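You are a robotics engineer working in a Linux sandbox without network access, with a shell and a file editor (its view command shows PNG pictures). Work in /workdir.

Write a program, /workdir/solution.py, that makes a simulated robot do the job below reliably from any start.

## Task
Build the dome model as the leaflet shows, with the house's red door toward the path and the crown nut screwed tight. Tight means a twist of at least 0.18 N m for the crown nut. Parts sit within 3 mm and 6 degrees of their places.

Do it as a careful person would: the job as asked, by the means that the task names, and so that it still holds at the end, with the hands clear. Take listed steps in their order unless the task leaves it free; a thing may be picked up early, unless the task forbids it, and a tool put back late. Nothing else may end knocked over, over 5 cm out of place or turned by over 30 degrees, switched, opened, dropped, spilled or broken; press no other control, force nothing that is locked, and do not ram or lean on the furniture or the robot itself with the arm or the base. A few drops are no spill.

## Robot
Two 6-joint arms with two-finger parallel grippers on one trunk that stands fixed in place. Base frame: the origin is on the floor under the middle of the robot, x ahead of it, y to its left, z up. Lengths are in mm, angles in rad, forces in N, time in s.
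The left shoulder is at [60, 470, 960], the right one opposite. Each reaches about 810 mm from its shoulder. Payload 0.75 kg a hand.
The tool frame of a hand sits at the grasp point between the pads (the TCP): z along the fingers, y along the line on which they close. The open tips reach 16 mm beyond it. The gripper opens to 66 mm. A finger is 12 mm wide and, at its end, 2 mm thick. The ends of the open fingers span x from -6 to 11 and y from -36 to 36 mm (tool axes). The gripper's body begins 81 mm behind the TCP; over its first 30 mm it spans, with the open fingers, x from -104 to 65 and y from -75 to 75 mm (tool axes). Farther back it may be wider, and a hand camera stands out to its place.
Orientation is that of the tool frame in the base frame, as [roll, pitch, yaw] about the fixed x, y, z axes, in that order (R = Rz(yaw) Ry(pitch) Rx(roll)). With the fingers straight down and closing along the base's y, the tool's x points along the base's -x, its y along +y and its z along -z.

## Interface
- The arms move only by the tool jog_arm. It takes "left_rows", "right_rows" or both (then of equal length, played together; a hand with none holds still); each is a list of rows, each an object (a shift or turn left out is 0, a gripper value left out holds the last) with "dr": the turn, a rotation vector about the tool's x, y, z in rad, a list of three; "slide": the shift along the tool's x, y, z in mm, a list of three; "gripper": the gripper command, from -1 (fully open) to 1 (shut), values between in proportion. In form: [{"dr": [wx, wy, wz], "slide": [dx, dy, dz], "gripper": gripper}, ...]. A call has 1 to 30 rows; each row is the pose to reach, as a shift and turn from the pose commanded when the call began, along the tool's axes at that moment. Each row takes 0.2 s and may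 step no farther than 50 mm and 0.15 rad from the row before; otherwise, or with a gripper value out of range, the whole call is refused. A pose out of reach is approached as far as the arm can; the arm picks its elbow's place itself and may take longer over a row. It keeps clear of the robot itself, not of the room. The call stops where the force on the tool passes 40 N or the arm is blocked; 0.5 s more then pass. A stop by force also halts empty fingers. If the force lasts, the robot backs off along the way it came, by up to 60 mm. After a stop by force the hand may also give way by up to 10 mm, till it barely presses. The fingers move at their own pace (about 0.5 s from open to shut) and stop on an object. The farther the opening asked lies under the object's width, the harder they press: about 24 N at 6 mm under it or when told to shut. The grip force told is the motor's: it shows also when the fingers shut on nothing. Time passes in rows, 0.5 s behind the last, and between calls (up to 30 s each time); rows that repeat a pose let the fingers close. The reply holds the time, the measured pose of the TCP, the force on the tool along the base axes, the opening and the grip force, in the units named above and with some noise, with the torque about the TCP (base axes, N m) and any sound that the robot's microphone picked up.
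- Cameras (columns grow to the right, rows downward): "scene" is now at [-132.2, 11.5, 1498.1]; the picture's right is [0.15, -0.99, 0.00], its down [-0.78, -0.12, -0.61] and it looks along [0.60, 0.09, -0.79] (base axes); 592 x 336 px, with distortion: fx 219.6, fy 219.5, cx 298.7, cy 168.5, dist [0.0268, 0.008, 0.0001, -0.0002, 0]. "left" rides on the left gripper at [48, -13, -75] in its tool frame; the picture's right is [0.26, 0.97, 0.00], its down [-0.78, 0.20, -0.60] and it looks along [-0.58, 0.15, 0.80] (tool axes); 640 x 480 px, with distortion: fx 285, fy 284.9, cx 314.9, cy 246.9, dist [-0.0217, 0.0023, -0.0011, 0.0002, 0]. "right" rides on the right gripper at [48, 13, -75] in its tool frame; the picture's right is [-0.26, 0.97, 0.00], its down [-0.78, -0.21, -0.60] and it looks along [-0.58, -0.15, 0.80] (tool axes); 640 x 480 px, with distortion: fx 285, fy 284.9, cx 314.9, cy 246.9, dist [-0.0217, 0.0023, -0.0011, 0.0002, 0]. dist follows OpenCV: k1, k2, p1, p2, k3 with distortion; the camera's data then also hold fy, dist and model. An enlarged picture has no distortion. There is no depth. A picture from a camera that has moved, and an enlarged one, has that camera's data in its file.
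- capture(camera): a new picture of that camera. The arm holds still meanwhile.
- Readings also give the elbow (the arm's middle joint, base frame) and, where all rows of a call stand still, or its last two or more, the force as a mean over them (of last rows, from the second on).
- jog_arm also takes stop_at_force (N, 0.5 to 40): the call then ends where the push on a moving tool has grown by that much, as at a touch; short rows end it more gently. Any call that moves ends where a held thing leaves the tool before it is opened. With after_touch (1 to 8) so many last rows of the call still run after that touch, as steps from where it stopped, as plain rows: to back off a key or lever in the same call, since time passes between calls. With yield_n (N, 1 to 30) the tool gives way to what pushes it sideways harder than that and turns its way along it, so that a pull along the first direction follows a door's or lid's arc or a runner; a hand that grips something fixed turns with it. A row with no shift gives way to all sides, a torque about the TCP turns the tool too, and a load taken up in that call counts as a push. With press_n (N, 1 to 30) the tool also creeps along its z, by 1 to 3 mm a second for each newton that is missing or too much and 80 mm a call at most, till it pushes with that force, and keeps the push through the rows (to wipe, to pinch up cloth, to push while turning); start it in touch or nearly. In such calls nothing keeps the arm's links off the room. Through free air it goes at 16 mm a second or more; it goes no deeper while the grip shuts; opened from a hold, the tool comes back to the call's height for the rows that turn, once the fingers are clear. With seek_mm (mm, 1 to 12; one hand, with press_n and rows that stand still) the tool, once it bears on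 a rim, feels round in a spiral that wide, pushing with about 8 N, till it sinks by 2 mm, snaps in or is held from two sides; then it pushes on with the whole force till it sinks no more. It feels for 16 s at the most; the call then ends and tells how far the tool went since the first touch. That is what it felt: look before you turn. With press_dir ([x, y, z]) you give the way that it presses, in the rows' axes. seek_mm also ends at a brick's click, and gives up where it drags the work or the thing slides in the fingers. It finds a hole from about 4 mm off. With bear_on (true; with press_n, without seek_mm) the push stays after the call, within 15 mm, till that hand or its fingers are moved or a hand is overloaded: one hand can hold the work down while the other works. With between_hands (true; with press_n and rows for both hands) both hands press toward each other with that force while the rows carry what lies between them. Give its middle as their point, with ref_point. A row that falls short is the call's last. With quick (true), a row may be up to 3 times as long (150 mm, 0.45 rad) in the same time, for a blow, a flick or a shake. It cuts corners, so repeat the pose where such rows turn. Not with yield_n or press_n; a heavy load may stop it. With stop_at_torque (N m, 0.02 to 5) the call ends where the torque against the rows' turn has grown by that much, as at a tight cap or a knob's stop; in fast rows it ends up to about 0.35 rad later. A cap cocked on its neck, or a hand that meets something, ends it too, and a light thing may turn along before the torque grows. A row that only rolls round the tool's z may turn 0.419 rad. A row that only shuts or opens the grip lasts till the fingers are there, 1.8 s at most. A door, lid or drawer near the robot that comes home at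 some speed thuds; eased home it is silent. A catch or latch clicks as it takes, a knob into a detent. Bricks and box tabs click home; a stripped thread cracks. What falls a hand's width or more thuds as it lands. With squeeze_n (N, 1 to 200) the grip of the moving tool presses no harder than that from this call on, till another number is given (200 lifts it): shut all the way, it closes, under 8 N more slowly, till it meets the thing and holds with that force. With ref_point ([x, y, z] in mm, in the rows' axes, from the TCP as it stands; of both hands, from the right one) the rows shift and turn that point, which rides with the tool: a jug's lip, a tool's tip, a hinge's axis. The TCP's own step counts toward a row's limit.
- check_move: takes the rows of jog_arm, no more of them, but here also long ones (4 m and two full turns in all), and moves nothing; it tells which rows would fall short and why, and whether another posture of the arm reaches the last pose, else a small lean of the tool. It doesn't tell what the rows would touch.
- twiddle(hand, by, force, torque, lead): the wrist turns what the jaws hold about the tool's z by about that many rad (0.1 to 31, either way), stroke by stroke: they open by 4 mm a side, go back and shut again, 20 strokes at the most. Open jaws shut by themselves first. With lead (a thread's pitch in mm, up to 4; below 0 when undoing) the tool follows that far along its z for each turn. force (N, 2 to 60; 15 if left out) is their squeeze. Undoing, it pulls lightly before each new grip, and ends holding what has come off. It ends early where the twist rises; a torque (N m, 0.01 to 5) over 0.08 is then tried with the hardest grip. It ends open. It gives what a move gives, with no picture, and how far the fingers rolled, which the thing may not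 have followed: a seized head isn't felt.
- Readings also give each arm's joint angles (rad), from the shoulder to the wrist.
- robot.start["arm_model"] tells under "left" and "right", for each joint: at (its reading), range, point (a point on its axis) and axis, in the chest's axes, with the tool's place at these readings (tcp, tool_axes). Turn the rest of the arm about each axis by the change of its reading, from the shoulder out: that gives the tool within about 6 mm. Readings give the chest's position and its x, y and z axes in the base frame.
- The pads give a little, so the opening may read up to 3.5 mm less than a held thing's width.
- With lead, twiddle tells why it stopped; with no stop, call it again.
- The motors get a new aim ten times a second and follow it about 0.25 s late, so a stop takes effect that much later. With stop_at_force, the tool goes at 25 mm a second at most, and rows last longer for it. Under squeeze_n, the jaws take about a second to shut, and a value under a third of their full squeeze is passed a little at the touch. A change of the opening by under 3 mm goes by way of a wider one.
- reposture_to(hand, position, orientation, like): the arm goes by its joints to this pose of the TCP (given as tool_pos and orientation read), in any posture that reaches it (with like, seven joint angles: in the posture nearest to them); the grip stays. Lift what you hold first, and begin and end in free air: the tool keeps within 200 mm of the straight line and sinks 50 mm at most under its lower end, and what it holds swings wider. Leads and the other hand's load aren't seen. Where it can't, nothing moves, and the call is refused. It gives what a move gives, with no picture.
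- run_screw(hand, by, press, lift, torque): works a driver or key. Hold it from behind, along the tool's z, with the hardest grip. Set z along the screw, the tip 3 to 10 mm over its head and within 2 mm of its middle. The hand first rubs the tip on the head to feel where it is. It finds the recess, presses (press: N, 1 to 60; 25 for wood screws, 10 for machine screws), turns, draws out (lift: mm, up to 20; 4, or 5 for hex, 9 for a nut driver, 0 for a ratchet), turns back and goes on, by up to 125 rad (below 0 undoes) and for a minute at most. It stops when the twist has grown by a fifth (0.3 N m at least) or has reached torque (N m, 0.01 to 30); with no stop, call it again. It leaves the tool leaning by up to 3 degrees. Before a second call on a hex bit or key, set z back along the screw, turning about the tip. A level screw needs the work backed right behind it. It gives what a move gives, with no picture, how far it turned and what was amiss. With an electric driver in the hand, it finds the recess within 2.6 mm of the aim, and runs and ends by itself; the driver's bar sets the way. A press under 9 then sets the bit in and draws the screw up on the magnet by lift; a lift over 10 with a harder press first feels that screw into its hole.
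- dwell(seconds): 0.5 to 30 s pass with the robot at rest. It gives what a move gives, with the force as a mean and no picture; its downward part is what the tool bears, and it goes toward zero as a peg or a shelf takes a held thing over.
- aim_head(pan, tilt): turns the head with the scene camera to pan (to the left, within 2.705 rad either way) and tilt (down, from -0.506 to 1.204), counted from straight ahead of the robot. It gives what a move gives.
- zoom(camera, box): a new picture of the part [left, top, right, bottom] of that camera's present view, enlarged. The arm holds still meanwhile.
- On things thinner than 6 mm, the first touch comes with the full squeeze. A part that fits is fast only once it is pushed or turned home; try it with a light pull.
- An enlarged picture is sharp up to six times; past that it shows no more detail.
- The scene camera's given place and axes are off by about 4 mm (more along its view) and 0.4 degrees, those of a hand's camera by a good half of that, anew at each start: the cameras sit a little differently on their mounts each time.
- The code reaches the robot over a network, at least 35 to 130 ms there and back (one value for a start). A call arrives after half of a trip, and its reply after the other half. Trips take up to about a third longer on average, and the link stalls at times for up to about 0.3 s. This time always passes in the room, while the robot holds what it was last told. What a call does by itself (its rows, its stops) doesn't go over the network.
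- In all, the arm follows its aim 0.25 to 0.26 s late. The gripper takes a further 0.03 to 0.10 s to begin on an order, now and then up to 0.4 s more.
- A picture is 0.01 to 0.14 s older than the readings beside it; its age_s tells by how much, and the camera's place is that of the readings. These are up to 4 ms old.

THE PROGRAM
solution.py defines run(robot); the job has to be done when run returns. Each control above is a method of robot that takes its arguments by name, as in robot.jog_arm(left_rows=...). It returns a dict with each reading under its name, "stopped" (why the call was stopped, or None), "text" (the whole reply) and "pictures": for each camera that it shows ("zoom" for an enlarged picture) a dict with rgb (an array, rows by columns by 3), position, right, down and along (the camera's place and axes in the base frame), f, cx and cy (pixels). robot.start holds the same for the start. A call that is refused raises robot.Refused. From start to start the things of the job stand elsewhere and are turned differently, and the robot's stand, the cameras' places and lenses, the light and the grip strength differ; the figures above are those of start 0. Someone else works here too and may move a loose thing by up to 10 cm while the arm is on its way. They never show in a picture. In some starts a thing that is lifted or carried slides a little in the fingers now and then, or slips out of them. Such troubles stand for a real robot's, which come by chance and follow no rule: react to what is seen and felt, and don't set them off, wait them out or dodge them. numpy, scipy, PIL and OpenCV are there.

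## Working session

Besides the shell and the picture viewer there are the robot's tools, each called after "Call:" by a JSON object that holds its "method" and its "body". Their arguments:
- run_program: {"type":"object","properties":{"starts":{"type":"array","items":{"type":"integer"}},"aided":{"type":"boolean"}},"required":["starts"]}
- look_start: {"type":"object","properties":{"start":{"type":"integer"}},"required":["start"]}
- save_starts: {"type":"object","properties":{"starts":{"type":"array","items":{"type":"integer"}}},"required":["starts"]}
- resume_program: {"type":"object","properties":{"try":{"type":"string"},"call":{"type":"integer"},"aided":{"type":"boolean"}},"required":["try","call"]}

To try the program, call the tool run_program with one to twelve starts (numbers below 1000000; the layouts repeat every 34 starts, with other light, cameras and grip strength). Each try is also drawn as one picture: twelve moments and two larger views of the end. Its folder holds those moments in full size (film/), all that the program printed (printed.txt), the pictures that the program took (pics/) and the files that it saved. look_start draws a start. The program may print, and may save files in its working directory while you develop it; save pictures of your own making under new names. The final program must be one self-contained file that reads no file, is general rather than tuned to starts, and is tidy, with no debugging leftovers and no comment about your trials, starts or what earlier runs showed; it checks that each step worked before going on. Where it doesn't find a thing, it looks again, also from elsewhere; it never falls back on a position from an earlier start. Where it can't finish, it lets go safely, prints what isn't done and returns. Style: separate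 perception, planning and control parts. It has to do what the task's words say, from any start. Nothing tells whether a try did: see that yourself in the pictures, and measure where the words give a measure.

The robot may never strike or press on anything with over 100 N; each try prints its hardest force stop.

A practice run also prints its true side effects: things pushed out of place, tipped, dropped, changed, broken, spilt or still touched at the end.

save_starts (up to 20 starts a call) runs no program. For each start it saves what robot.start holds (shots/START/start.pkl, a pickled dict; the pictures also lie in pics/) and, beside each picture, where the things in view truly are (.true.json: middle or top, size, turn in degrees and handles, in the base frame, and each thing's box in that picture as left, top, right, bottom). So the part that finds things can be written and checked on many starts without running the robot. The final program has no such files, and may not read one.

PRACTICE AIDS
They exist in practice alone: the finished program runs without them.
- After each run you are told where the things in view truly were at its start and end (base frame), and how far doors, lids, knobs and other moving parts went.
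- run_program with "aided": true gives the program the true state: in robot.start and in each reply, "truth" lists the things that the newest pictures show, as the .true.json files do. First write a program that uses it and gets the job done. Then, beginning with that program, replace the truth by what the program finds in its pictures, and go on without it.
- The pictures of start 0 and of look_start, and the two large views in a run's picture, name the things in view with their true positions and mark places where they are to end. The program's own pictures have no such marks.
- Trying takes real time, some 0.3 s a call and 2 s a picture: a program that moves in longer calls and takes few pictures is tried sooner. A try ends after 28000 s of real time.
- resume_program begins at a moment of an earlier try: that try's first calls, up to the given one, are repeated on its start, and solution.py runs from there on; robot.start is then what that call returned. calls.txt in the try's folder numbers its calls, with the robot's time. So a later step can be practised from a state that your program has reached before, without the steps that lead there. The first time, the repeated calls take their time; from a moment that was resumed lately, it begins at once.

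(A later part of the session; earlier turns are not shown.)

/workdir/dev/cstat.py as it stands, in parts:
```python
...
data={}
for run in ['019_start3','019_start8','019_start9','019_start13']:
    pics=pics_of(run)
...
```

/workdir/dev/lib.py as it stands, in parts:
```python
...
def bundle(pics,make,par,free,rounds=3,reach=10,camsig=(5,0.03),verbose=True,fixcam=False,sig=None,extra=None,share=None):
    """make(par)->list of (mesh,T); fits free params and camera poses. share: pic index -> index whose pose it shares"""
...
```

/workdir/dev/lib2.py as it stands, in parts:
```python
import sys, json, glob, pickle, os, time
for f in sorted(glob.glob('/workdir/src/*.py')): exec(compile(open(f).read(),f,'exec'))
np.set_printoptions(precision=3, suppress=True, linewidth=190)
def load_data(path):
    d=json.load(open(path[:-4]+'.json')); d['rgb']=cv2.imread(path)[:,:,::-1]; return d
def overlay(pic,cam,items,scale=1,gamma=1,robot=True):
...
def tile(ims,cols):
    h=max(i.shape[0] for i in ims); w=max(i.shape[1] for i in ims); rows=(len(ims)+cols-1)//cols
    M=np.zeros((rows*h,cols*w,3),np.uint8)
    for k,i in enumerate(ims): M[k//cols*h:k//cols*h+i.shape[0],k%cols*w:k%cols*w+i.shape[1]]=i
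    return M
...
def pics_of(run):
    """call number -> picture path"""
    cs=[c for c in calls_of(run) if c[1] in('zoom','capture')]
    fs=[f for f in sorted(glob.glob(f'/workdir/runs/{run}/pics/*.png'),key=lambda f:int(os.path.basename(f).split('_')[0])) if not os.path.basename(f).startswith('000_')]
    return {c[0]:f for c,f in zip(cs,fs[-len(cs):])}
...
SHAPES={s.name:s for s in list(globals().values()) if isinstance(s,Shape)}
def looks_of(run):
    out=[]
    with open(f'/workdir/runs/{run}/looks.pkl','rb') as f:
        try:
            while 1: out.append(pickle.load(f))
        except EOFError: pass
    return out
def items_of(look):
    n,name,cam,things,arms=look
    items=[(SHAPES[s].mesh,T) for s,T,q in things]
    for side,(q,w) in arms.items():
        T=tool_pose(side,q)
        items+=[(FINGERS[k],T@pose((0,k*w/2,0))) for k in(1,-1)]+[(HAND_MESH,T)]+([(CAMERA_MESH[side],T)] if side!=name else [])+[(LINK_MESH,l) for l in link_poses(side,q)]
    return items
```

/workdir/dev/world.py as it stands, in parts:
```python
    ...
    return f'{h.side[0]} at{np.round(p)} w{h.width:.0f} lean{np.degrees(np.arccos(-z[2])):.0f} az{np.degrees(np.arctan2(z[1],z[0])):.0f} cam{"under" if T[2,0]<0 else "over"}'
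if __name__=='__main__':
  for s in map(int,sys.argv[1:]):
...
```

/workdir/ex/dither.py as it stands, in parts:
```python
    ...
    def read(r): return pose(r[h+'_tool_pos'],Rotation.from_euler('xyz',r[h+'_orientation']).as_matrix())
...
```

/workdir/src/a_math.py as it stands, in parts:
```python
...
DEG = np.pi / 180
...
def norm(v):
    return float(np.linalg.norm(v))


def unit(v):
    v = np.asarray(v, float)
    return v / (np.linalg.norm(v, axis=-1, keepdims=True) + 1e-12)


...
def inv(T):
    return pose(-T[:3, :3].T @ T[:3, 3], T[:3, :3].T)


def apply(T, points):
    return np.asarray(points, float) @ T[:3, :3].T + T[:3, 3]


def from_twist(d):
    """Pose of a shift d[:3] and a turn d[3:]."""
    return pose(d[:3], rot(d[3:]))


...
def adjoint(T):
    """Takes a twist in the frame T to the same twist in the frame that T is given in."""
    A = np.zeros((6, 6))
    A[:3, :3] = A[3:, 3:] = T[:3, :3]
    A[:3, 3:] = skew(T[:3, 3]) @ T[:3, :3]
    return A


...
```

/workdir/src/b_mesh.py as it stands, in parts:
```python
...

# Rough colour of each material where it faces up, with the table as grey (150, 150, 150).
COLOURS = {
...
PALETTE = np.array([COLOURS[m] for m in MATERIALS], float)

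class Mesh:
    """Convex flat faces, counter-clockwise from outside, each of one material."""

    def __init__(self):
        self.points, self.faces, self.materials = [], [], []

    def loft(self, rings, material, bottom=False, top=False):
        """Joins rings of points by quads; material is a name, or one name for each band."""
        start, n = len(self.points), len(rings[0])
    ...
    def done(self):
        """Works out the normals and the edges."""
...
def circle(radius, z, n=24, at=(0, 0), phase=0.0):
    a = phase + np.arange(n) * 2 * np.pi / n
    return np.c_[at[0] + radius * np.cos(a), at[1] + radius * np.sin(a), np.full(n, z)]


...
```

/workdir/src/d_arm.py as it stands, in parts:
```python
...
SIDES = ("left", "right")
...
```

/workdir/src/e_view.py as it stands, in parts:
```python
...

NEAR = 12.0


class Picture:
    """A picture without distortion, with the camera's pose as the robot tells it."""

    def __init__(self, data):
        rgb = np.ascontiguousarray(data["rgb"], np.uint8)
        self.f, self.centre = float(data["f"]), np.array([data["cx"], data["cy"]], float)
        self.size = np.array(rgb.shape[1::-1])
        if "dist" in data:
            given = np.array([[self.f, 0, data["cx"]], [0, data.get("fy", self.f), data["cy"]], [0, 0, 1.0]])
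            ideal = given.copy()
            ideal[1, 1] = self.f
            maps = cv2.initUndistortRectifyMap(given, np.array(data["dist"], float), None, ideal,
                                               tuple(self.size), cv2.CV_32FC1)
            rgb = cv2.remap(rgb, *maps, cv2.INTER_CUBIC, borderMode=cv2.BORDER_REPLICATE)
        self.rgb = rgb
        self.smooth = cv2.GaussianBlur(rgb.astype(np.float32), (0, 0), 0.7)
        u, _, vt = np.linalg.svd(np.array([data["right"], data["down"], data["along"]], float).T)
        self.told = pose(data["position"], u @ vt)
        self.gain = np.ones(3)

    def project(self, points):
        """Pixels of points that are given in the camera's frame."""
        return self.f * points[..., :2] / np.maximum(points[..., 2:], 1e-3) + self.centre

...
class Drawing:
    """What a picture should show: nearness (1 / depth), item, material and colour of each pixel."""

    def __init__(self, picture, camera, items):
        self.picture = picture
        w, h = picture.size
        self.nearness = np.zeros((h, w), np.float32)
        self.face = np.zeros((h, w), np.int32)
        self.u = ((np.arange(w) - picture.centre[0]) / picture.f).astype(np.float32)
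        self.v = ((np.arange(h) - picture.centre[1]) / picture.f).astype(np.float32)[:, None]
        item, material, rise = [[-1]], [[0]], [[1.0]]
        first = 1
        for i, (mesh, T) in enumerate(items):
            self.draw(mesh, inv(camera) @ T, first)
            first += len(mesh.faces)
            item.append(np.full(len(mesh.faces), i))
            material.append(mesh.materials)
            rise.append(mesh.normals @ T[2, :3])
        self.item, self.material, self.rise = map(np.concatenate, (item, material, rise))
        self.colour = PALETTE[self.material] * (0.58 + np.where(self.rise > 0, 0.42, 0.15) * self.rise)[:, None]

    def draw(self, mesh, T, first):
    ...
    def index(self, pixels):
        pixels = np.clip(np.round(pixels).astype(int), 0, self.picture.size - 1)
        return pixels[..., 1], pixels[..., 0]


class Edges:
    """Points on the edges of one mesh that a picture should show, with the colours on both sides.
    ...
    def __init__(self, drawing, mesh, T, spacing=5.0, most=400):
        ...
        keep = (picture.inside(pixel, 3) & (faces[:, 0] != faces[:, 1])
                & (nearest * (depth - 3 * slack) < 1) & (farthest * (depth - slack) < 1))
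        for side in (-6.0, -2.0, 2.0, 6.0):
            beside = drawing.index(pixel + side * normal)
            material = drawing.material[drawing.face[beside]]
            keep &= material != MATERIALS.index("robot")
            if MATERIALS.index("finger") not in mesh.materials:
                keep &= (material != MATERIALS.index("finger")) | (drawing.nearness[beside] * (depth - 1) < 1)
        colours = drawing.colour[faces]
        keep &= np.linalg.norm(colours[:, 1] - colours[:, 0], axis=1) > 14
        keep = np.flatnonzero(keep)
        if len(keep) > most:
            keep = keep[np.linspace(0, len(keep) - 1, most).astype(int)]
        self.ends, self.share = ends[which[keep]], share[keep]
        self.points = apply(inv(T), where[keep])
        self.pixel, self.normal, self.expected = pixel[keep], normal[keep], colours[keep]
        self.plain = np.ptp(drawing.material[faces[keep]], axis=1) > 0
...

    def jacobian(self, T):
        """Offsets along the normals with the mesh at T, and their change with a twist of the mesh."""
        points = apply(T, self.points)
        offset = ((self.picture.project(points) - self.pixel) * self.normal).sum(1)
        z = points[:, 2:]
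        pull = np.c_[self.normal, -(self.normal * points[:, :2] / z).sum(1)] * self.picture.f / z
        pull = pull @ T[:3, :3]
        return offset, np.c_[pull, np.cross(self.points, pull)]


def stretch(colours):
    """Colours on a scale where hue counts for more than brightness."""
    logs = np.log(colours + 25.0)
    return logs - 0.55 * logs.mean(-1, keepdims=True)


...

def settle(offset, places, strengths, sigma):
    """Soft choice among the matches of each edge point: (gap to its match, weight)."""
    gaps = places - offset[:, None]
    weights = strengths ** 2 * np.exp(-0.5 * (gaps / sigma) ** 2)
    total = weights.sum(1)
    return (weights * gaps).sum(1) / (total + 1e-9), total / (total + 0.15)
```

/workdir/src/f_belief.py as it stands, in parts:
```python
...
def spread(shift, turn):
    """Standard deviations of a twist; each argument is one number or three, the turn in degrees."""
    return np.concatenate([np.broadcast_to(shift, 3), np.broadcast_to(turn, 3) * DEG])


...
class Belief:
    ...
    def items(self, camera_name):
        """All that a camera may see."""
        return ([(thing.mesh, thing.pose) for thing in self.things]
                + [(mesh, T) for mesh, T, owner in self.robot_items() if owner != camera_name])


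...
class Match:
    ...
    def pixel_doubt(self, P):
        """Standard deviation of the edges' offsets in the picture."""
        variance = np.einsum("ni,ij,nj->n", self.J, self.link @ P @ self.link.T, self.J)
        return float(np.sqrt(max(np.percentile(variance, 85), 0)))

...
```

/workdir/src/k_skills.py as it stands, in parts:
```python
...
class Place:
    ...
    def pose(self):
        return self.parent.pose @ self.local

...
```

View /tmp/c.png

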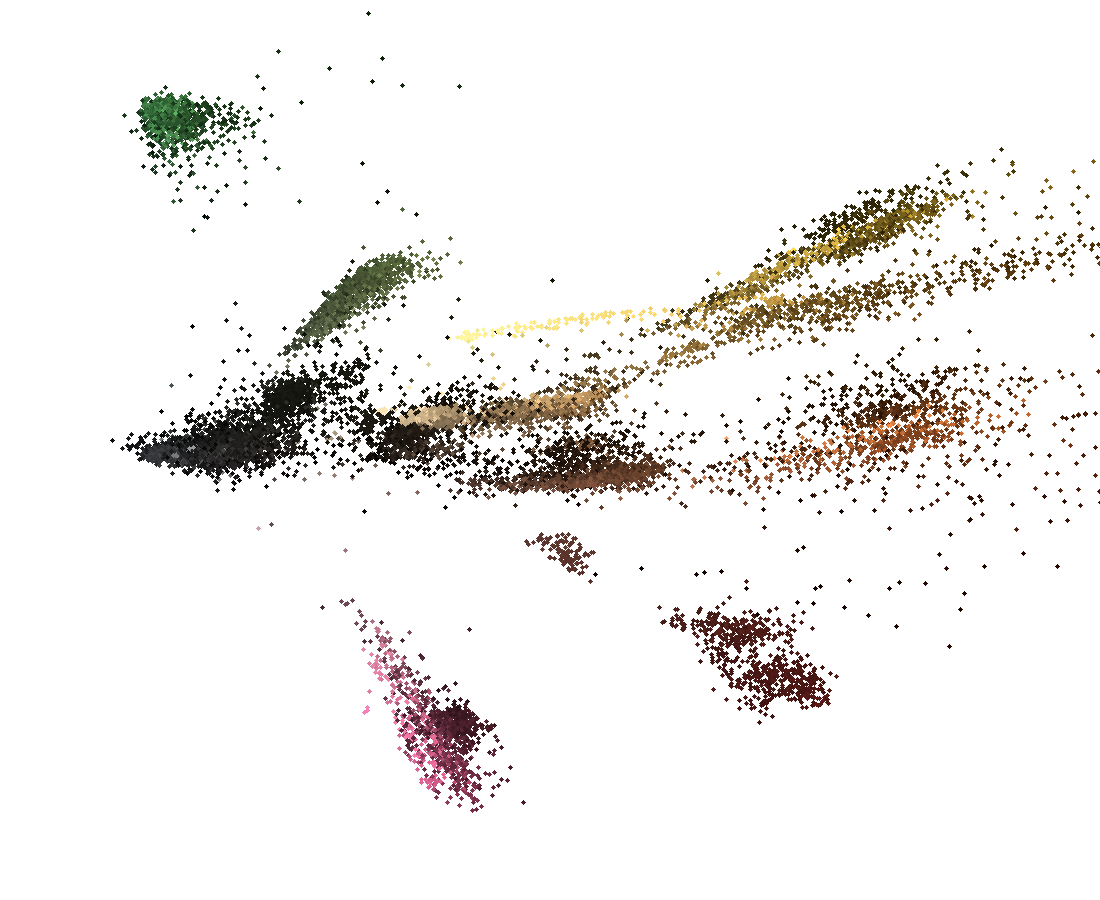

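```bash
cd /workdir; cp -r src /tmp/src_old; python3 - <<'E'
import re
p='src/b_mesh.py'; s=open(p).read()
a=s.index('# Rough colour of each material'); b=s.index('class Mesh:')
s=s[:a]+'''# The look of each material: its brightness where it faces up, and its hue (red against blue, green against both).
LOOKS = {
    "table": (150, 0, 0), "turf": (82, 0.26, 0.43), "wood": (160, 0.54, 0.11), "orange": (130, 1.1, 0.05),
    "bark": (60, 0.42, 0.02), "steel": (135, 0, 0), "sand": (185, 0.38, 0.1), "leaf": (90, -0.05, 0.87),
    "yellow": (150, 1.04, 0.55), "red": (95, 0.9, -0.52), "glass": (55, 0.17, 0.14), "tile": (85, 0.65, -0.08),
    "pink": (140, 0.4, -0.73), "brass": (135, 0.95, 0.37), "plate": (60, -0.04, -0.01), "hole": (22, 0.2, 0.05),
    "robot": (36, 0.03, 0), "finger": (36, 0.04, 0),
}
MATERIALS = list(LOOKS)
BRIGHTNESS, HUES = np.array(list(LOOKS.values()))[:, 0], np.array(list(LOOKS.values()))[:, 1:]


'''+s[b:]
open(p,'w').write(s)
p='src/e_view.py'; s=open(p).read()
s=s.replace('''NEAR = 12.0

''','''NEAR = 12.0
HUE_AXES = np.array([[1, -0.8], [0, 1.6], [-1, -0.8]], np.float32)


def hue_of(colours):
    """Two numbers that stay the same in light and shade."""
    return np.log(np.maximum(colours, 0) + 12) @ HUE_AXES


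def light_of(colours):
    return np.log(np.maximum(colours.mean(-1), 0) + 25)

''')
s=s.replace('''        self.gain = np.ones(3)

''','''        self.gain = np.ones(3, np.float32)

    def balance(self):
        """Takes out the colour cast, by what is grey in the picture."""
        colours = self.smooth[::3, ::3].reshape(-1, 3)
        colours = colours[(colours.min(1) > 55) & (colours.max(1) < 240)]
        for reach in (0.4, 0.2, 0.1):
            grey = colours[np.linalg.norm(hue_of(colours * self.gain), axis=1) < reach]
            if len(grey) > 100:
                self.gain = np.median(grey.mean(1, keepdims=True) / grey, axis=0)
        return self

''')
s=s.replace('''        self.colour = PALETTE[self.material] * (0.58 + np.where(self.rise > 0, 0.42, 0.15) * self.rise)[:, None]
''','''        self.light = np.log(BRIGHTNESS[self.material] * (0.58 + np.where(self.rise > 0, 0.42, 0.15) * self.rise) + 25)
''')
s=s.replace("item, material and colour of each pixel","item, material and light of each pixel")
a=s.index('        colours = drawing.colour[faces]'); b=s.index('    def jacobian(self, T):')
s=s[:a]+'''        materials, light = drawing.material[faces], np.diff(drawing.light[faces])[:, 0]
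        coloured = np.linalg.norm(np.diff(HUES[materials], axis=1)[:, 0], axis=1) > 0.27
        keep = np.flatnonzero(keep & (coloured | (np.abs(light) > 0.12)))
        if len(keep) > most:
            keep = keep[np.linspace(0, len(keep) - 1, most).astype(int)]
        self.ends, self.share = ends[which[keep]], share[keep]
        self.points, self.pixel, self.normal = apply(inv(T), where[keep]), pixel[keep], normal[keep]
        self.hues, self.light, self.coloured = HUES[materials[keep]], light[keep], coloured[keep]
        self.plain = self.coloured | ((np.ptp(materials[keep], axis=1) > 0) & (np.abs(self.light) > 0.4))

    def __len__(self):
        return len(self.pixel)

    def strength(self, before, after, chosen=slice(None)):
        """How well a step between two colours matches the expected one, from 0 to 1."""
        hues, light = self.hues[chosen, :, None], self.light[chosen, None]
        change = hues[:, 1] - hues[:, 0]
        size = np.linalg.norm(change, axis=2) + 1e-6
        seen = hue_of(before) - hues[:, 0], hue_of(after) - hues[:, 1]
        by_hue = 1.0
        for side, sign in ((0, 1), (1, -1)):
            along = (seen[side] * change).sum(2) / size
            across = (seen[side] ** 2).sum(2) - along ** 2
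            leeway = 0.2 + 0.25 * np.linalg.norm(hues[:, side], axis=2)
            by_hue = by_hue * np.clip(2.1 - 3.5 * sign * along / size, 0, 1) / (1 + (across / leeway ** 2) ** 2)
        by_hue = by_hue * np.clip(3 * (1 + ((seen[1] - seen[0]) * change).sum(2) / size ** 2) - 0.5, 0, 1)
        step = np.maximum((light_of(after) - light_of(before)) * np.sign(light), 0)
        by_light = np.tanh(step / (0.4 * np.abs(light) + 0.08)) / (1 + (((seen[1] - seen[0]) ** 2).sum(2) / 0.06) ** 2)
        return np.where(self.coloured[chosen, None], by_hue, by_light)

    def search(self, reach):
        """Looks across each edge; gives the places of its three best matches and their strengths."""
        offsets = np.arange(-reach - 2, reach + 3)
        colours = self.picture.colours(self.pixel[:, None] + offsets[:, None] * self.normal[:, None])
        steps = colours[:, 2:] - colours[:, :-2]
        towards = unit((self.hues[:, 1] - self.hues[:, 0]) @ np.linalg.pinv(HUE_AXES))
        slope = np.where(self.coloured[:, None], np.einsum("nkc,nc->nk", steps, towards) + LUM * np.abs(steps.mean(2)),
                         steps.mean(2) * np.sign(self.light)[:, None])
        strength = self.strength(colours[:, :-4], colours[:, 4:])
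        low, mid, high = slope[:, :-2], slope[:, 1:-1], slope[:, 2:]
        strength = strength * ((mid >= low) & (mid > high) & (mid > 0))
        place = offsets[2:-2] + 0.5 * (high - low) / np.maximum(2 * mid - low - high, 1e-6)
        best = np.argsort(-strength, axis=1)[:, :3]
        return np.clip(np.take_along_axis(place, best, 1), -99, 99), np.take_along_axis(strength, best, 1)

'''+s[b:]
a=s.index('def stretch(colours):'); b=s.index('def settle(')
s=s[:a]+s[b:]
s=s.replace('NEAR = 12.0\n','NEAR = 12.0\nLUM = 0.5\n')
open(p,'w').write(s)
E
cat > dev/bench.py <<'E'
import sys,os,glob,pickle,json,time
SRC=os.environ.get('SRC','/workdir/src')
exec(open('/workdir/dev/lib2.py').read().replace('/workdir/src',SRC))
for kv in sys.argv[1:]: exec(kv)
def fit1(pic,cam,items,i,T0,sig,rounds=3):
    T=T0.copy(); m=items[i][0]; P=np.diag(sig**2); x=np.zeros(6); C=pose(SH.centre)
    for rd in range(rounds):
        items[i]=(m,T); dr=Drawing(pic,cam,items); e=Edges(dr,m,inv(cam)@T)
        if len(e)<14: return T,0,0,0
        J=e.jacobian(inv(cam)@T)[1]@adjoint(C)
        reach=int(np.clip(3*np.sqrt(np.percentile(np.einsum('ni,ij,nj->n',J,P,J),85))+2,4,24)); pl,st=e.search(reach); d=np.zeros(6)
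        for share in (1,.8,.6,.45,.3,.15,0,0):
            s=0.9*(reach/1.6)**share; g,w=settle(J@d,pl,st,s); q=w[e.plain].mean() if e.plain.sum()>=10 else w.mean(); rms=np.sqrt((w*g*g).sum()/(w.sum()+1e-9))
            w=w*np.where(e.plain,1,.5)/max(s,1)**2*0.3
            H=J.T@(J*w[:,None])+np.diag(1/sig**2); d=d+np.linalg.solve(H,J.T@(w*g)-(x+d)/sig**2)
        x=x+d; T=T0@C@from_twist(x)@inv(C); P=np.linalg.inv(H)
        if np.abs(J@d).max()<1.5: break
    return T,q,e.plain.sum(),e
rng=np.random.default_rng(0); R={}
for run in ['019_start3','019_start8','019_start9','019_start13']:
    pics=pics_of(run); gains={}
    for k in SIDES+('scene',):
        p=Picture(load_data(f'/workdir/runs/{run}/pics/000_{k}.png')); gains[k]=p.balance().gain if hasattr(p,'balance') else p.gain
    for lk in looks_of(run)[::5]:
        pic=Picture(load_data(pics[lk[0]])); pic.gain=gains[lk[1]]; cam=lk[2]
        c=[i for i,(s,T,q) in enumerate(lk[3]) if q is not None]
        for i in c[:1]+c[1:][-2:]:
            s,T,q0=lk[3][i]; SH=SHAPES[s]; C=pose(SH.centre); out=[]
            for k in range(2):
                d=rng.normal(size=6)*spread(1,1)
                out.append(fit1(pic,cam,items_of(lk),i,T@C@from_twist(d)@inv(C),spread(1.5,1.5)))
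            d=unit(np.cross(apply(inv(T),cam[:3,3]),rng.normal(size=3)))*rng.uniform(12,30)
            bad=fit1(pic,cam,items_of(lk),i,T@pose(d),spread(1.5,1.5))
            if min(o[2] for o in out)<20: continue
            e=out[0][3]; dp=e.jacobian(inv(cam)@out[0][0])[0]-e.jacobian(inv(cam)@out[1][0])[0]
            R.setdefault(s,[]).append((out[0][1],bad[1] if bad[2]>=14 else 0,np.sqrt((dp**2).mean()),lk[0],int(run[9:])))
for s,v in R.items():
    v=np.array(v); print('%6s'%s,len(v),'q',np.percentile(v[:,0],[3,10,50,90]).round(2),'false',np.percentile(v[:,1],[50,90,97]).round(2),'px',np.percentile(v[:,2],[50,90]).round(2),'worst',[(int(r[4]),int(r[3]),round(r[0],2)) for r in v[np.argsort(v[:,0])[:3]].tolist()])
E
cd dev; (time SRC=/tmp/src_old python3 bench.py > /tmp/b0.txt) 2>&1 | grep real & python3 bench.py > /tmp/b1.txt; wait; cat /tmp/b0.txt; echo; cat /tmp/b1.txt
```

```text
real	0m29.830s
  base 71 q [0.46 0.51 0.65 0.72] false [0.09 0.43 0.51] px [0.06 0.14] worst [(9, 61, 0.45), (8, 119, 0.46), (3, 69, 0.46)]
  hoop 8 q [0.67 0.68 0.72 0.76] false [0.17 0.35 0.37] px [0.18 0.22] worst [(9, 8, 0.67), (13, 8, 0.69), (3, 8, 0.71)]
 house 12 q [0.48 0.54 0.66 0.7 ] false [0.02 0.03 0.09] px [0.19 0.68] worst [(9, 22, 0.45), (3, 104, 0.53), (8, 59, 0.54)]
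  roof 13 q [0.53 0.56 0.69 0.75] false [0.02 0.18 0.19] px [0.19 0.42] worst [(9, 50, 0.52), (9, 61, 0.54), (13, 49, 0.64)]
  tree 17 q [0.44 0.49 0.57 0.68] false [0.01 0.04 0.05] px [0.37 0.67] worst [(9, 89, 0.41), (13, 97, 0.48), (3, 144, 0.49)]
  mast 30 q [0.27 0.33 0.44 0.54] false [0.04 0.16 0.28] px [0.36 1.49] worst [(8, 148, 0.21), (13, 150, 0.28), (9, 406, 0.33)]
   rib 37 q [0.12 0.35 0.59 0.65] false [0.04 0.24 0.29] px [0.26 0.57] worst [(9, 419, 0.08), (9, 406, 0.11), (3, 216, 0.28)]
   nut 1 q [0.65 0.65 0.65 0.65] false [0.01 0.01 0.01] px [0.49 0.49] worst [(13, 8, 0.65)]

  base 71 q [0.53 0.6  0.75 0.82] false [0.14 0.6  0.71] px [0.06 0.13] worst [(8, 119, 0.51), (9, 157, 0.53), (9, 61, 0.53)]
  hoop 8 q [0.83 0.83 0.85 0.85] false [0.22 0.71 0.8 ] px [0.16 0.22] worst [(3, 24, 0.83), (9, 22, 0.84), (8, 8, 0.85)]
 house 12 q [0.45 0.59 0.8  0.86] false [0.   0.06 0.1 ] px [0.27 0.67] worst [(9, 22, 0.37), (3, 104, 0.59), (3, 69, 0.64)]
  roof 13 q [0.63 0.74 0.79 0.83] false [0.04 0.16 0.32] px [0.16 0.33] worst [(3, 69, 0.57), (9, 141, 0.74), (13, 60, 0.75)]
  tree 17 q [0.62 0.64 0.71 0.84] false [0.   0.03 0.04] px [0.3  0.49] worst [(9, 89, 0.6), (3, 162, 0.63), (3, 131, 0.64)]
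  mast 30 q [0.5  0.59 0.72 0.78] false [0.04 0.43 0.47] px [0.22 1.82] worst [(3, 172, 0.47), (9, 157, 0.5), (8, 134, 0.59)]
   rib 37 q [0.51 0.59 0.78 0.82] false [0.04 0.4  0.49] px [0.19 0.44] worst [(9, 406, 0.2), (3, 216, 0.51), (9, 322, 0.52)]
   nut 1 q [0.75 0.75 0.75 0.75] false [0. 0. 0.] px [0.43 0.43] worst [(13, 8, 0.75)]
```

```bash
cd /workdir/dev; cat > refit.py <<'E'
from lib2 import *
exec(open('lib.py').read().split('def coarse')[1].join(['def coarse','']).split('def tile')[0])
def gather(name,runs,minq=0.3,every=1,maxn=60,keep=lambda lk,T:True):
    out=[]
    for run in runs:
        pics=pics_of(run); gains={k:Picture(load_data(f'/workdir/runs/{run}/pics/000_{k}.png')).balance().gain for k in SIDES+('scene',)}
        for lk in looks_of(run):
            for i,(s,T,q) in enumerate(lk[3]):
                if s==name and q is not None and q>minq and keep(lk,T):
                    d=load_data(pics[lk[0]]); dist=norm(apply(T,SHAPES[s].centre)-lk[2][:3,3])
                    if d['f']/dist>1.3: out.append((run,lk,i,pics[lk[0]],gains[lk[1]]))
    out=[out[k] for k in np.linspace(0,len(out)-1,min(maxn,len(out))).astype(int)]; P=[]
    for run,lk,i,path,g in out:
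        p=Picture(load_data(path)); p.gain=g; T=lk[3][i][1]; p.cam=inv(T)@lk[2]; p.path=path
        p.extra=[(m,inv(T)@X) for k,(m,X) in enumerate(items_of(lk)) if k!=i]; P.append(p)
    return P
RUNS=['019_start3','019_start8','019_start9','019_start13']
E
cat > refit_rib.py <<'E'
from refit import *
P=gather('rib',RUNS,0.45,maxn=70)
def make(p):
    def pt(r,a): return np.array([r*np.cos(a)-118,0,p['cz']+r*np.sin(a)])
    knob,ledge=p['knob']*DEG,p['ledge']*DEG; ri,ro=p['ri'],p['ro']
    cuts=[(np.array([ri-118,0,p['z0']]),np.array([ro-118,0,p['z0']]))]
    cuts+=[(pt(ri,a),pt(ro,a)) for a in np.linspace(0,knob,6)]
    cuts.append((pt(ri,(knob+ledge)/2),np.array([p['lx'],0,p['lz']])))
    cuts+=[(pt(ri,a),pt(ro,b)) for a,b in np.linspace((ledge,ledge),np.arccos([p['ei']/ri,p['eo']/ro]),11)]
    h=np.array([0,p['t']/2,0])
    return [(Mesh().loft([[o-h,o+h,i+h,i-h] for i,o in cuts],'wood',True,True).done(),np.eye(4))]
par=dict(cz=13.5,knob=24.3,ledge=34.3,ri=111,ro=125,z0=0,lx=-3,lz=83.9,ei=10.5,eo=10.5,t=6)
par=bundle(P,make,par,[k for k in par if k!='cz'],rounds=3,reach=6,camsig=(2,0.02),extra=lambda p:p.extra)
ims=[overlay(p,p.cam,make(par)+p.extra,robot=False) for p in P[3::6]]
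cv2.imwrite('/tmp/m.png',cv2.resize(tile(ims[:12],4),None,fx=.8,fy=.8,interpolation=cv2.INTER_AREA))
E
time python3 refit_rib.py
```

```text
round 0 n 12397 w 0.635 rms 0.263
round 1 n 12567 w 0.638 rms 0.261
round 2 n 12552 w 0.636 rms 0.26
knob=24.32(0.09), ledge=34.24(0.09), ri=111.48(0.18), ro=125.61(0.19), z0=-2.03(0.25), lx=-2.38(0.20), lz=84.27(0.21), ei=9.82(0.36), eo=11.34(0.38), t=5.88(0.03)
real	0m9.361s
user	0m9.187s
sys	0m0.446s
```

View /tmp/m.png

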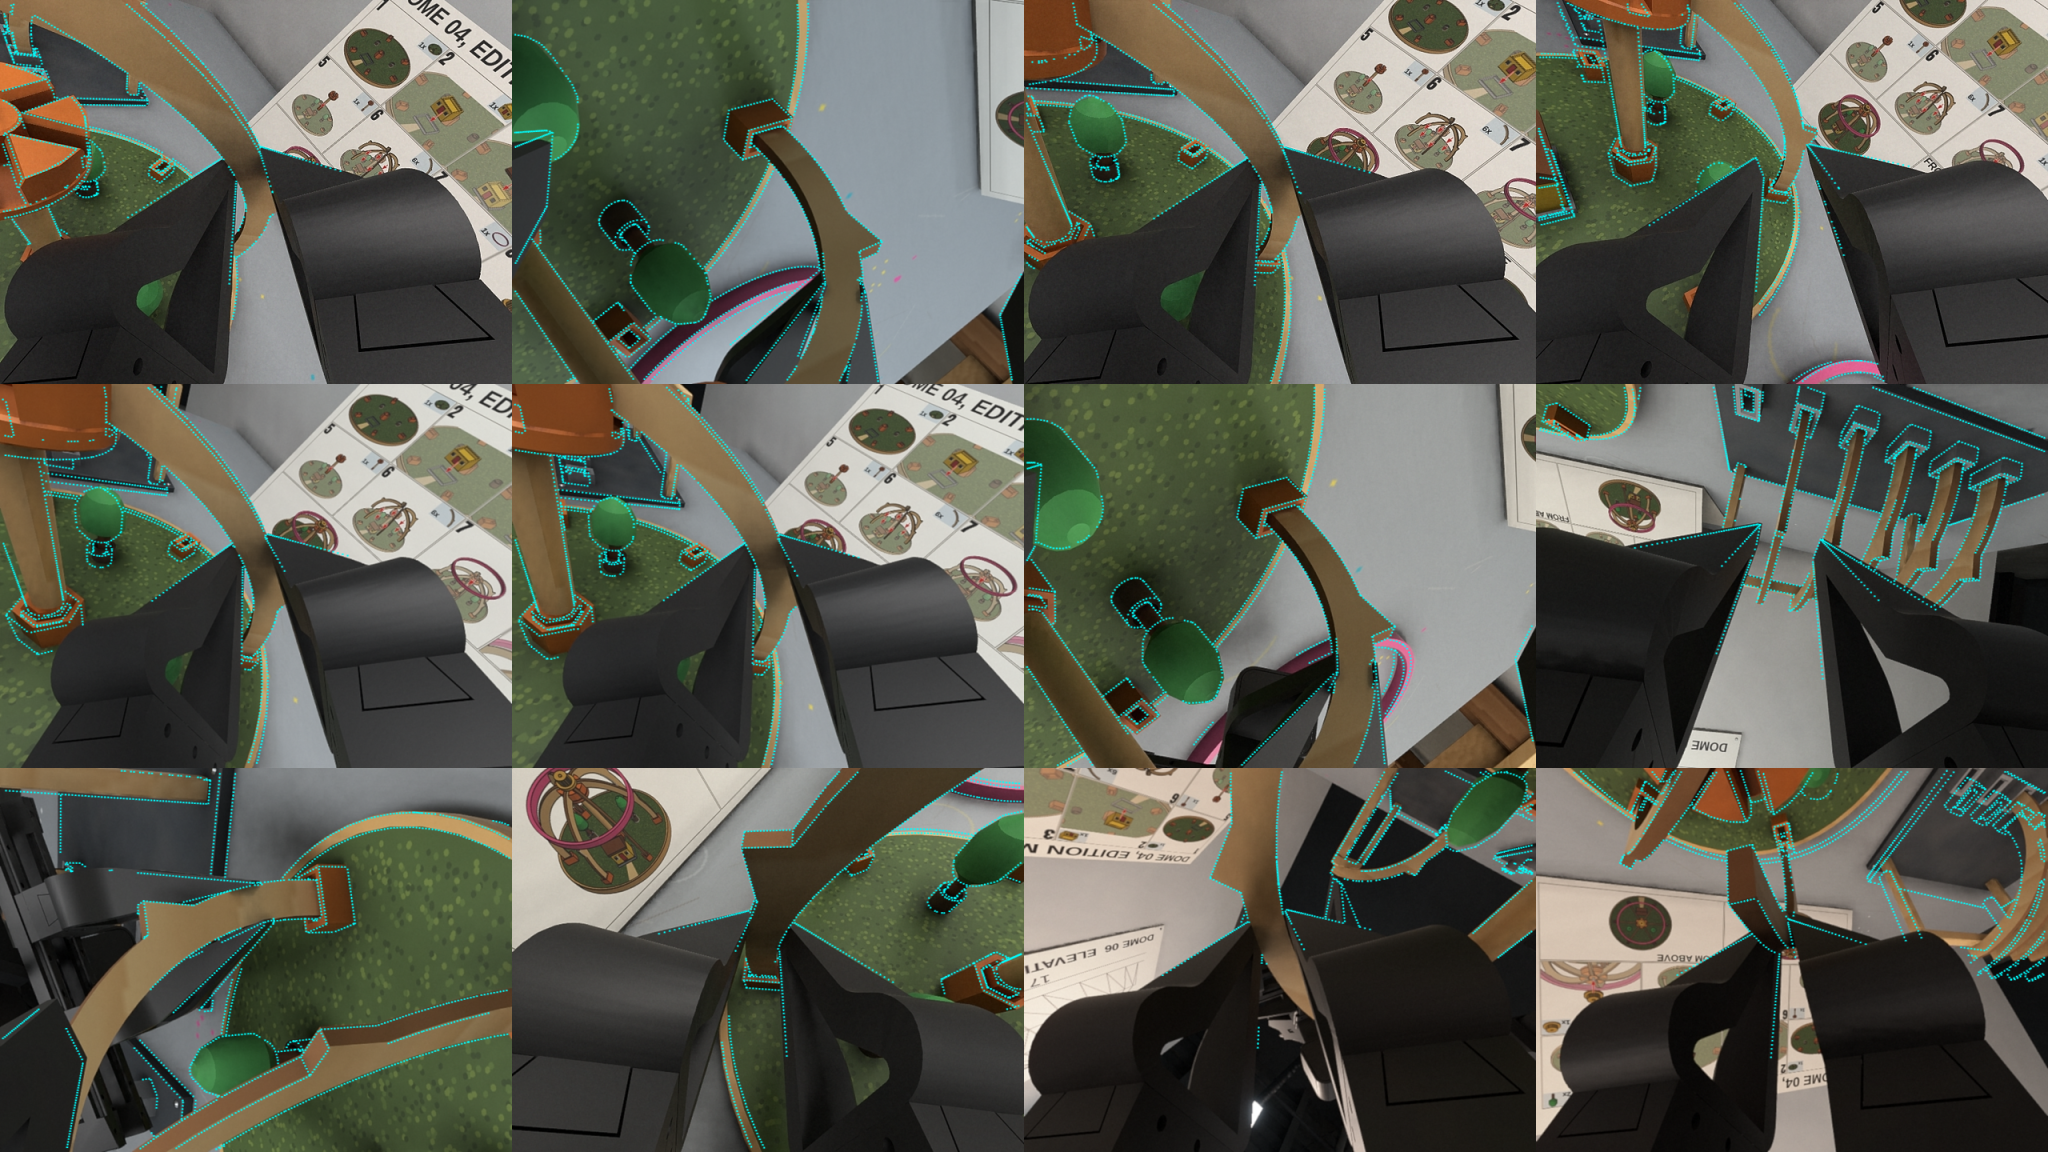

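```bash
cd /workdir/dev; cat > close.py <<'E'
from lib2 import *
def crop(run,n,name,point,half=14,size=380,dots=True):
    lk=[l for l in looks_of(run) if l[0]==n][0]; pic=Picture(load_data(pics_of(run)[n])); cam=lk[2]
    c=[(q,T) for s,T,q in lk[3] if s==name and q is not None]; T=c[0][1]
    p=apply(inv(cam)@T,point); px=pic.project(p); k=size/(2*half*pic.f/p[2])
    M=np.array([[k,0,size/2-k*px[0]],[0,k,size/2-k*px[1]]]); im=cv2.warpAffine((255*(pic.rgb[:,:,::-1]/255.)**.65).astype(np.uint8),M,(size,size),flags=cv2.INTER_CUBIC)
    items=items_of(lk); dr=Drawing(pic,cam,items)
    for m,X in items[:len(lk[3])]:
        for q in Edges(dr,m,inv(cam)@X,spacing=3,most=9000).pixel: cv2.circle(im,tuple(np.round((M@[*q,1])*16).astype(int)),12,(255,255,0),-1,cv2.LINE_AA,4)
    cv2.putText(im,f'{run} {n}',(3,12),0,.45,(0,255,255),1)
    return im
if __name__=='__main__':
    ims=[]
    for run in ['019_start3','019_start9','019_start13']:
        ns=[]
        for lk in looks_of(run):
            for s,T,q in lk[3]:
                if s=='rib' and q and q>.4 and sum(x[0]=='rib' and x[2] is not None for x in lk[3])==1 and 785<T[2,3]<800 and abs(T[1,3])<250 and T[2,2]>.99: ns.append(lk[0])
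        print(run,ns)
        ims+=[crop(run,n,'rib',(0,0,4)) for n in ns[:4]]
    cv2.imwrite('/tmp/m.png',tile(ims,4))
E
python3 close.py
```

```text
019_start3 [213, 234, 235, 253, 254, 278, 279, 300, 301]
019_start9 [172, 193, 194, 214, 215, 237, 238, 259, 260, 293, 330, 336, 358, 381, 382]
019_start13 [164, 188, 189, 212]
```

View /tmp/m.png

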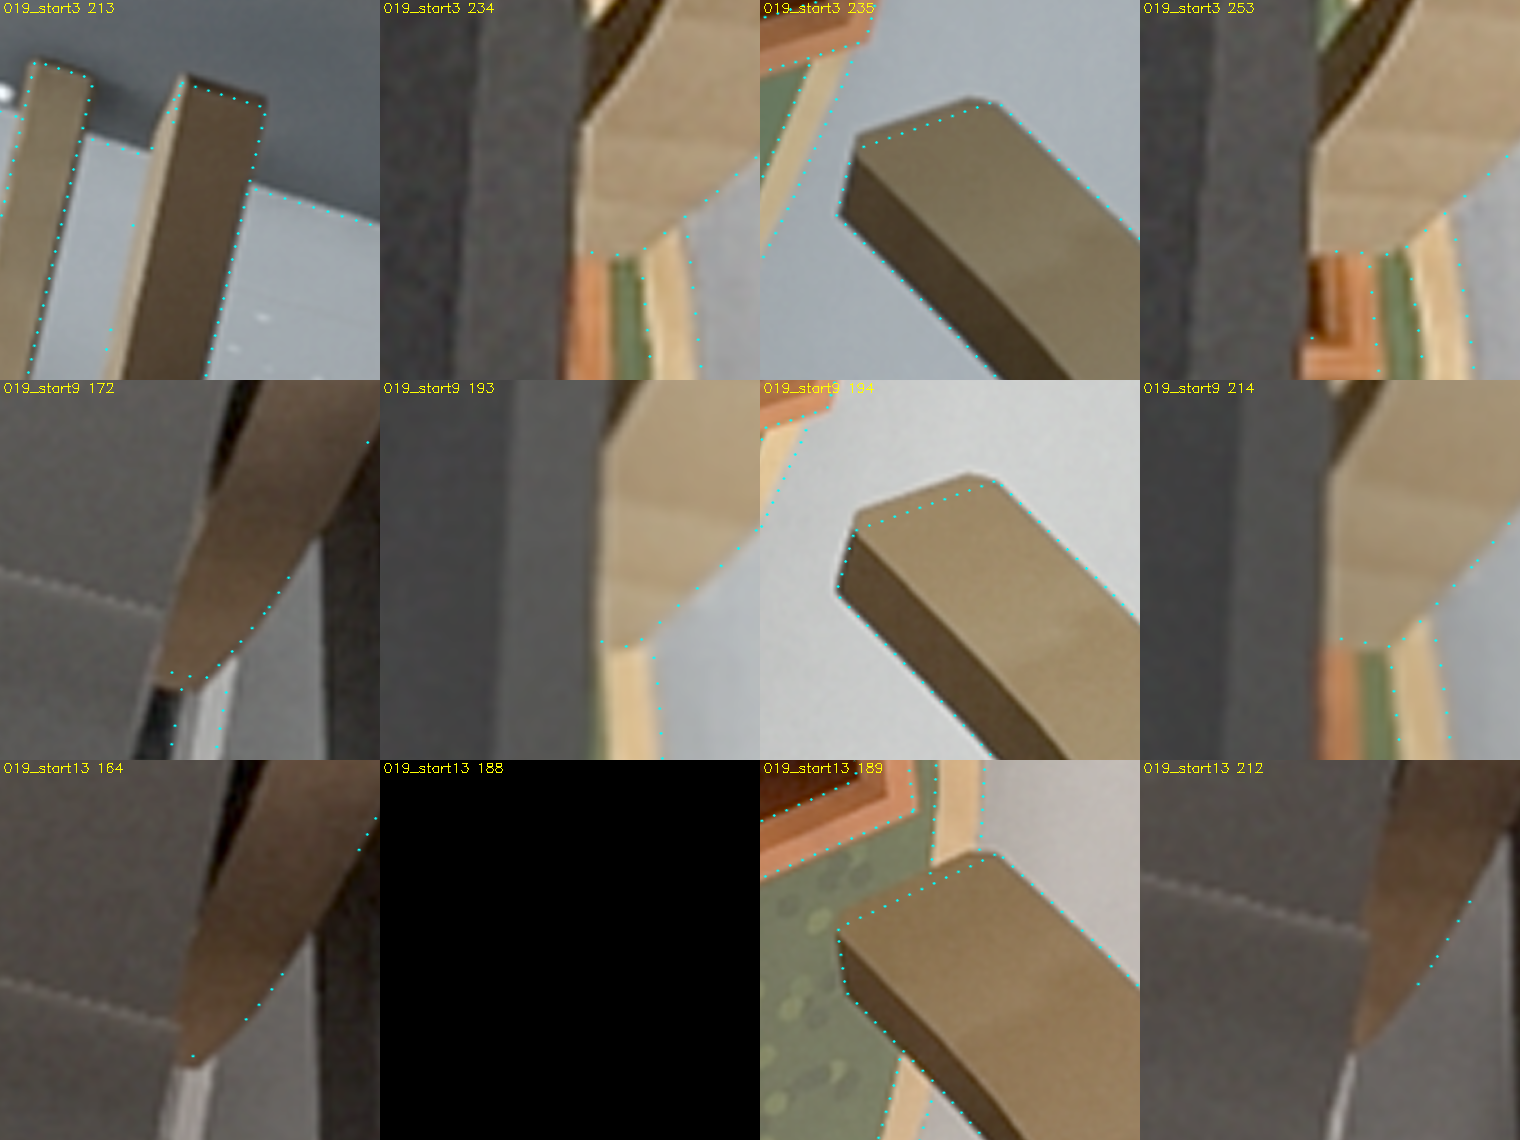

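```bash
cd /workdir/dev; grep -h "placed\|=====" ../runs/019_start{3,9,13,8}/printed.txt | cut -c1-70 | paste - - ; cat > refit_rib.py <<'E'
from refit import *
P=gather('rib',RUNS,0.45,maxn=60)+gather('rib',RUNS,0.45,maxn=30,keep=lambda lk,T:785<T[2,3]<800 and abs(T[1,3])<250 and T[2,2]>.99)
def make(p):
    def pt(r,a): return np.array([r*np.cos(a)-118,0,p['cz']+r*np.sin(a)])
    knob,ledge=p['knob']*DEG,p['ledge']*DEG; ri,ro=p['ri'],p['ro']
    cuts=[(np.array([ri-118+p['c'],0,p['z0']]),np.array([ro-118-p['c'],0,p['z0']])),(np.array([ri-118,0,p['z1']]),np.array([ro-118,0,p['z1']]))]
    cuts+=[(pt(ri,a),pt(ro,a)) for a in np.linspace(0,knob,6)]
    cuts.append((pt(ri,(knob+ledge)/2),np.array([p['lx'],0,p['lz']])))
    cuts+=[(pt(ri,a),pt(ro,b)) for a,b in np.linspace((ledge,ledge),np.arccos([p['ei']/ri,p['eo']/ro]),11)]
    hs=[np.array([0,p['t0' if k==0 else 't']/2,0]) for k in range(len(cuts))]
    return [(Mesh().loft([[o-h,o+h,i+h,i-h] for (i,o),h in zip(cuts,hs)],'wood',True,True).done(),np.eye(4))]
par=dict(cz=13.5,knob=24.3,ledge=34.3,ri=111,ro=125,z0=-1.3,z1=0.5,c=1.5,t0=5,lx=-3,lz=83.9,ei=10.5,eo=10.5,t=6)
par=bundle(P,make,par,[k for k in par if k not in('cz','ro')],rounds=3,reach=6,camsig=(2,0.02),extra=lambda p:p.extra)
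E
python3 refit_rib.py; cat > c2.py <<'E'
from close import *
ims=[]
for name,pts,zr in(('mast',[(0,0,5),(0,0,25),(0,0,135)],(795,815)),('tree',[(0,0,5),(0,0,42)],(782,800))):
  for run in ['019_start3','019_start9']:
    ns=[lk[0] for lk in looks_of(run) for s,T,q in lk[3] if s==name and q and zr[0]<T[2,3]<zr[1] and abs(T[1,3])<200]
    print(run,name,ns)
    if name=='mast': ims+=[crop(run,ns[-1],name,pts[0]),crop(run,ns[-1],name,pts[1]),crop(run,ns[-1],name,pts[2],34),crop(run,ns[-2],name,pts[0])]
    else: ims+=[crop(run,ns[-1],name,pts[0]),crop(run,ns[-1],name,pts[1],22)]
cv2.imwrite('/tmp/m.png',tile(ims,4))
E
python3 c2.py
```

```text
===== house	   placed [-0.22  0.09  0.08 -0.46 -0.38  0.  ] (0.39708297863033126, 
===== roof	   placed [-0.54  0.49 -0.31 -0.19  0.07  0.04] (0.8142560897136267, 0
===== tree0	   placed [ 0.32  0.04  0.33  0.15  0.05 -0.02] (0.4773861510311343, 0
===== tree1	   placed [ 4.21 -5.62  0.11 -4.81 -3.91  0.01] (3.7215853103704077, 6
===== mast	   placed [-0.06  0.31  0.58  0.37  0.    1.2 ] (0.6048913023310258, 1
===== rib330	   placed [-0.66  0.47  2.12  1.16  0.2  -0.82] (2.3325407384470433, 1
===== rib30	===== house
   placed [ 0.44 -0.05  0.06 -0.04 -0.36  0.16] (0.3499152219970433, 0	===== roof
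   placed [-0.26  0.81 -0.39  0.56  0.03  0.12] (0.8265553456968916, 0	===== tree0
   placed [ 0.34  0.27  0.29  0.03 -0.01  0.03] (0.5070969579138113, 0	===== tree1
   placed [ 0.24 -0.25  0.77 -0.42  0.   -0.01] (0.8086317776245383, 0	===== mast
   placed [-0.22  0.1   0.58  0.37  0.26  0.56] (0.7058288358323151, 0	===== rib330
   placed [-0.65  0.43  2.    0.41  0.36  0.29] (2.35130607328803, 0.6	===== rib30
   placed [ 0.56 -0.31 10.25  0.56  2.68 -0.03] (13.149663799259265, 2	===== rib270
===== house	   placed [-0.47  0.3   0.08 -0.1  -0.15 -0.11] (0.6138881233626738, 0
===== roof	   placed [-0.5   0.55 -0.16 -0.15  0.09 -0.19] (0.7774513561976326, 0
===== tree0	   placed [ 0.09 -0.55  0.88 -0.39  0.03  0.01] (0.9448134000679801, 0
===== tree1	   placed [ 0.07  1.03  0.57  1.31 -0.16 -0.04] (0.653747329887334, 1.
===== mast	   placed [-0.   -0.32  0.77  0.08  0.16  0.72] (0.9047916188725582, 0
===== rib330	   placed [-0.38  0.7   1.67  0.52  0.19 -0.45] (1.8996476179816746, 0
===== rib30	===== house
   placed [-0.37  0.43  0.06 -0.01 -0.24 -0.07] (0.6167633351791368, 0	===== roof
   placed [ 0.48  0.17 -0.4   0.14  0.24 -0.33] (0.6802830778682482, 0	===== tree0
   placed [ 0.17 -0.48  0.72 -0.23 -0.19 -0.04] (0.8072229098473992, 0	===== tree1
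   placed [-0.16  0.09  0.67  0.05 -0.07  0.02] (0.6983652850096259, 0	===== mast
   placed [-0.02  0.08  0.71 -0.07  0.25 -0.29] (0.7894210155847348, 0	===== rib330
round 0 n 15610 w 0.647 rms 0.257
round 1 n 15614 w 0.656 rms 0.25
round 2 n 15567 w 0.652 rms 0.25
knob=24.27(0.08), ledge=34.20(0.07), ri=110.91(0.02), z0=-2.22(0.22), z1=-0.72(0.20), c=1.67(0.14), t0=5.88(0.23), lx=-2.89(0.09), lz=83.89(0.14), ei=10.04(0.34), eo=11.50(0.36), t=5.86(0.02)
019_start3 mast [183, 184, 190, 191]
019_start9 mast [143, 144, 151, 152]
019_start3 tree [117, 118, 146, 147, 155, 156]
019_start9 tree [76, 83, 84, 112, 113]
```

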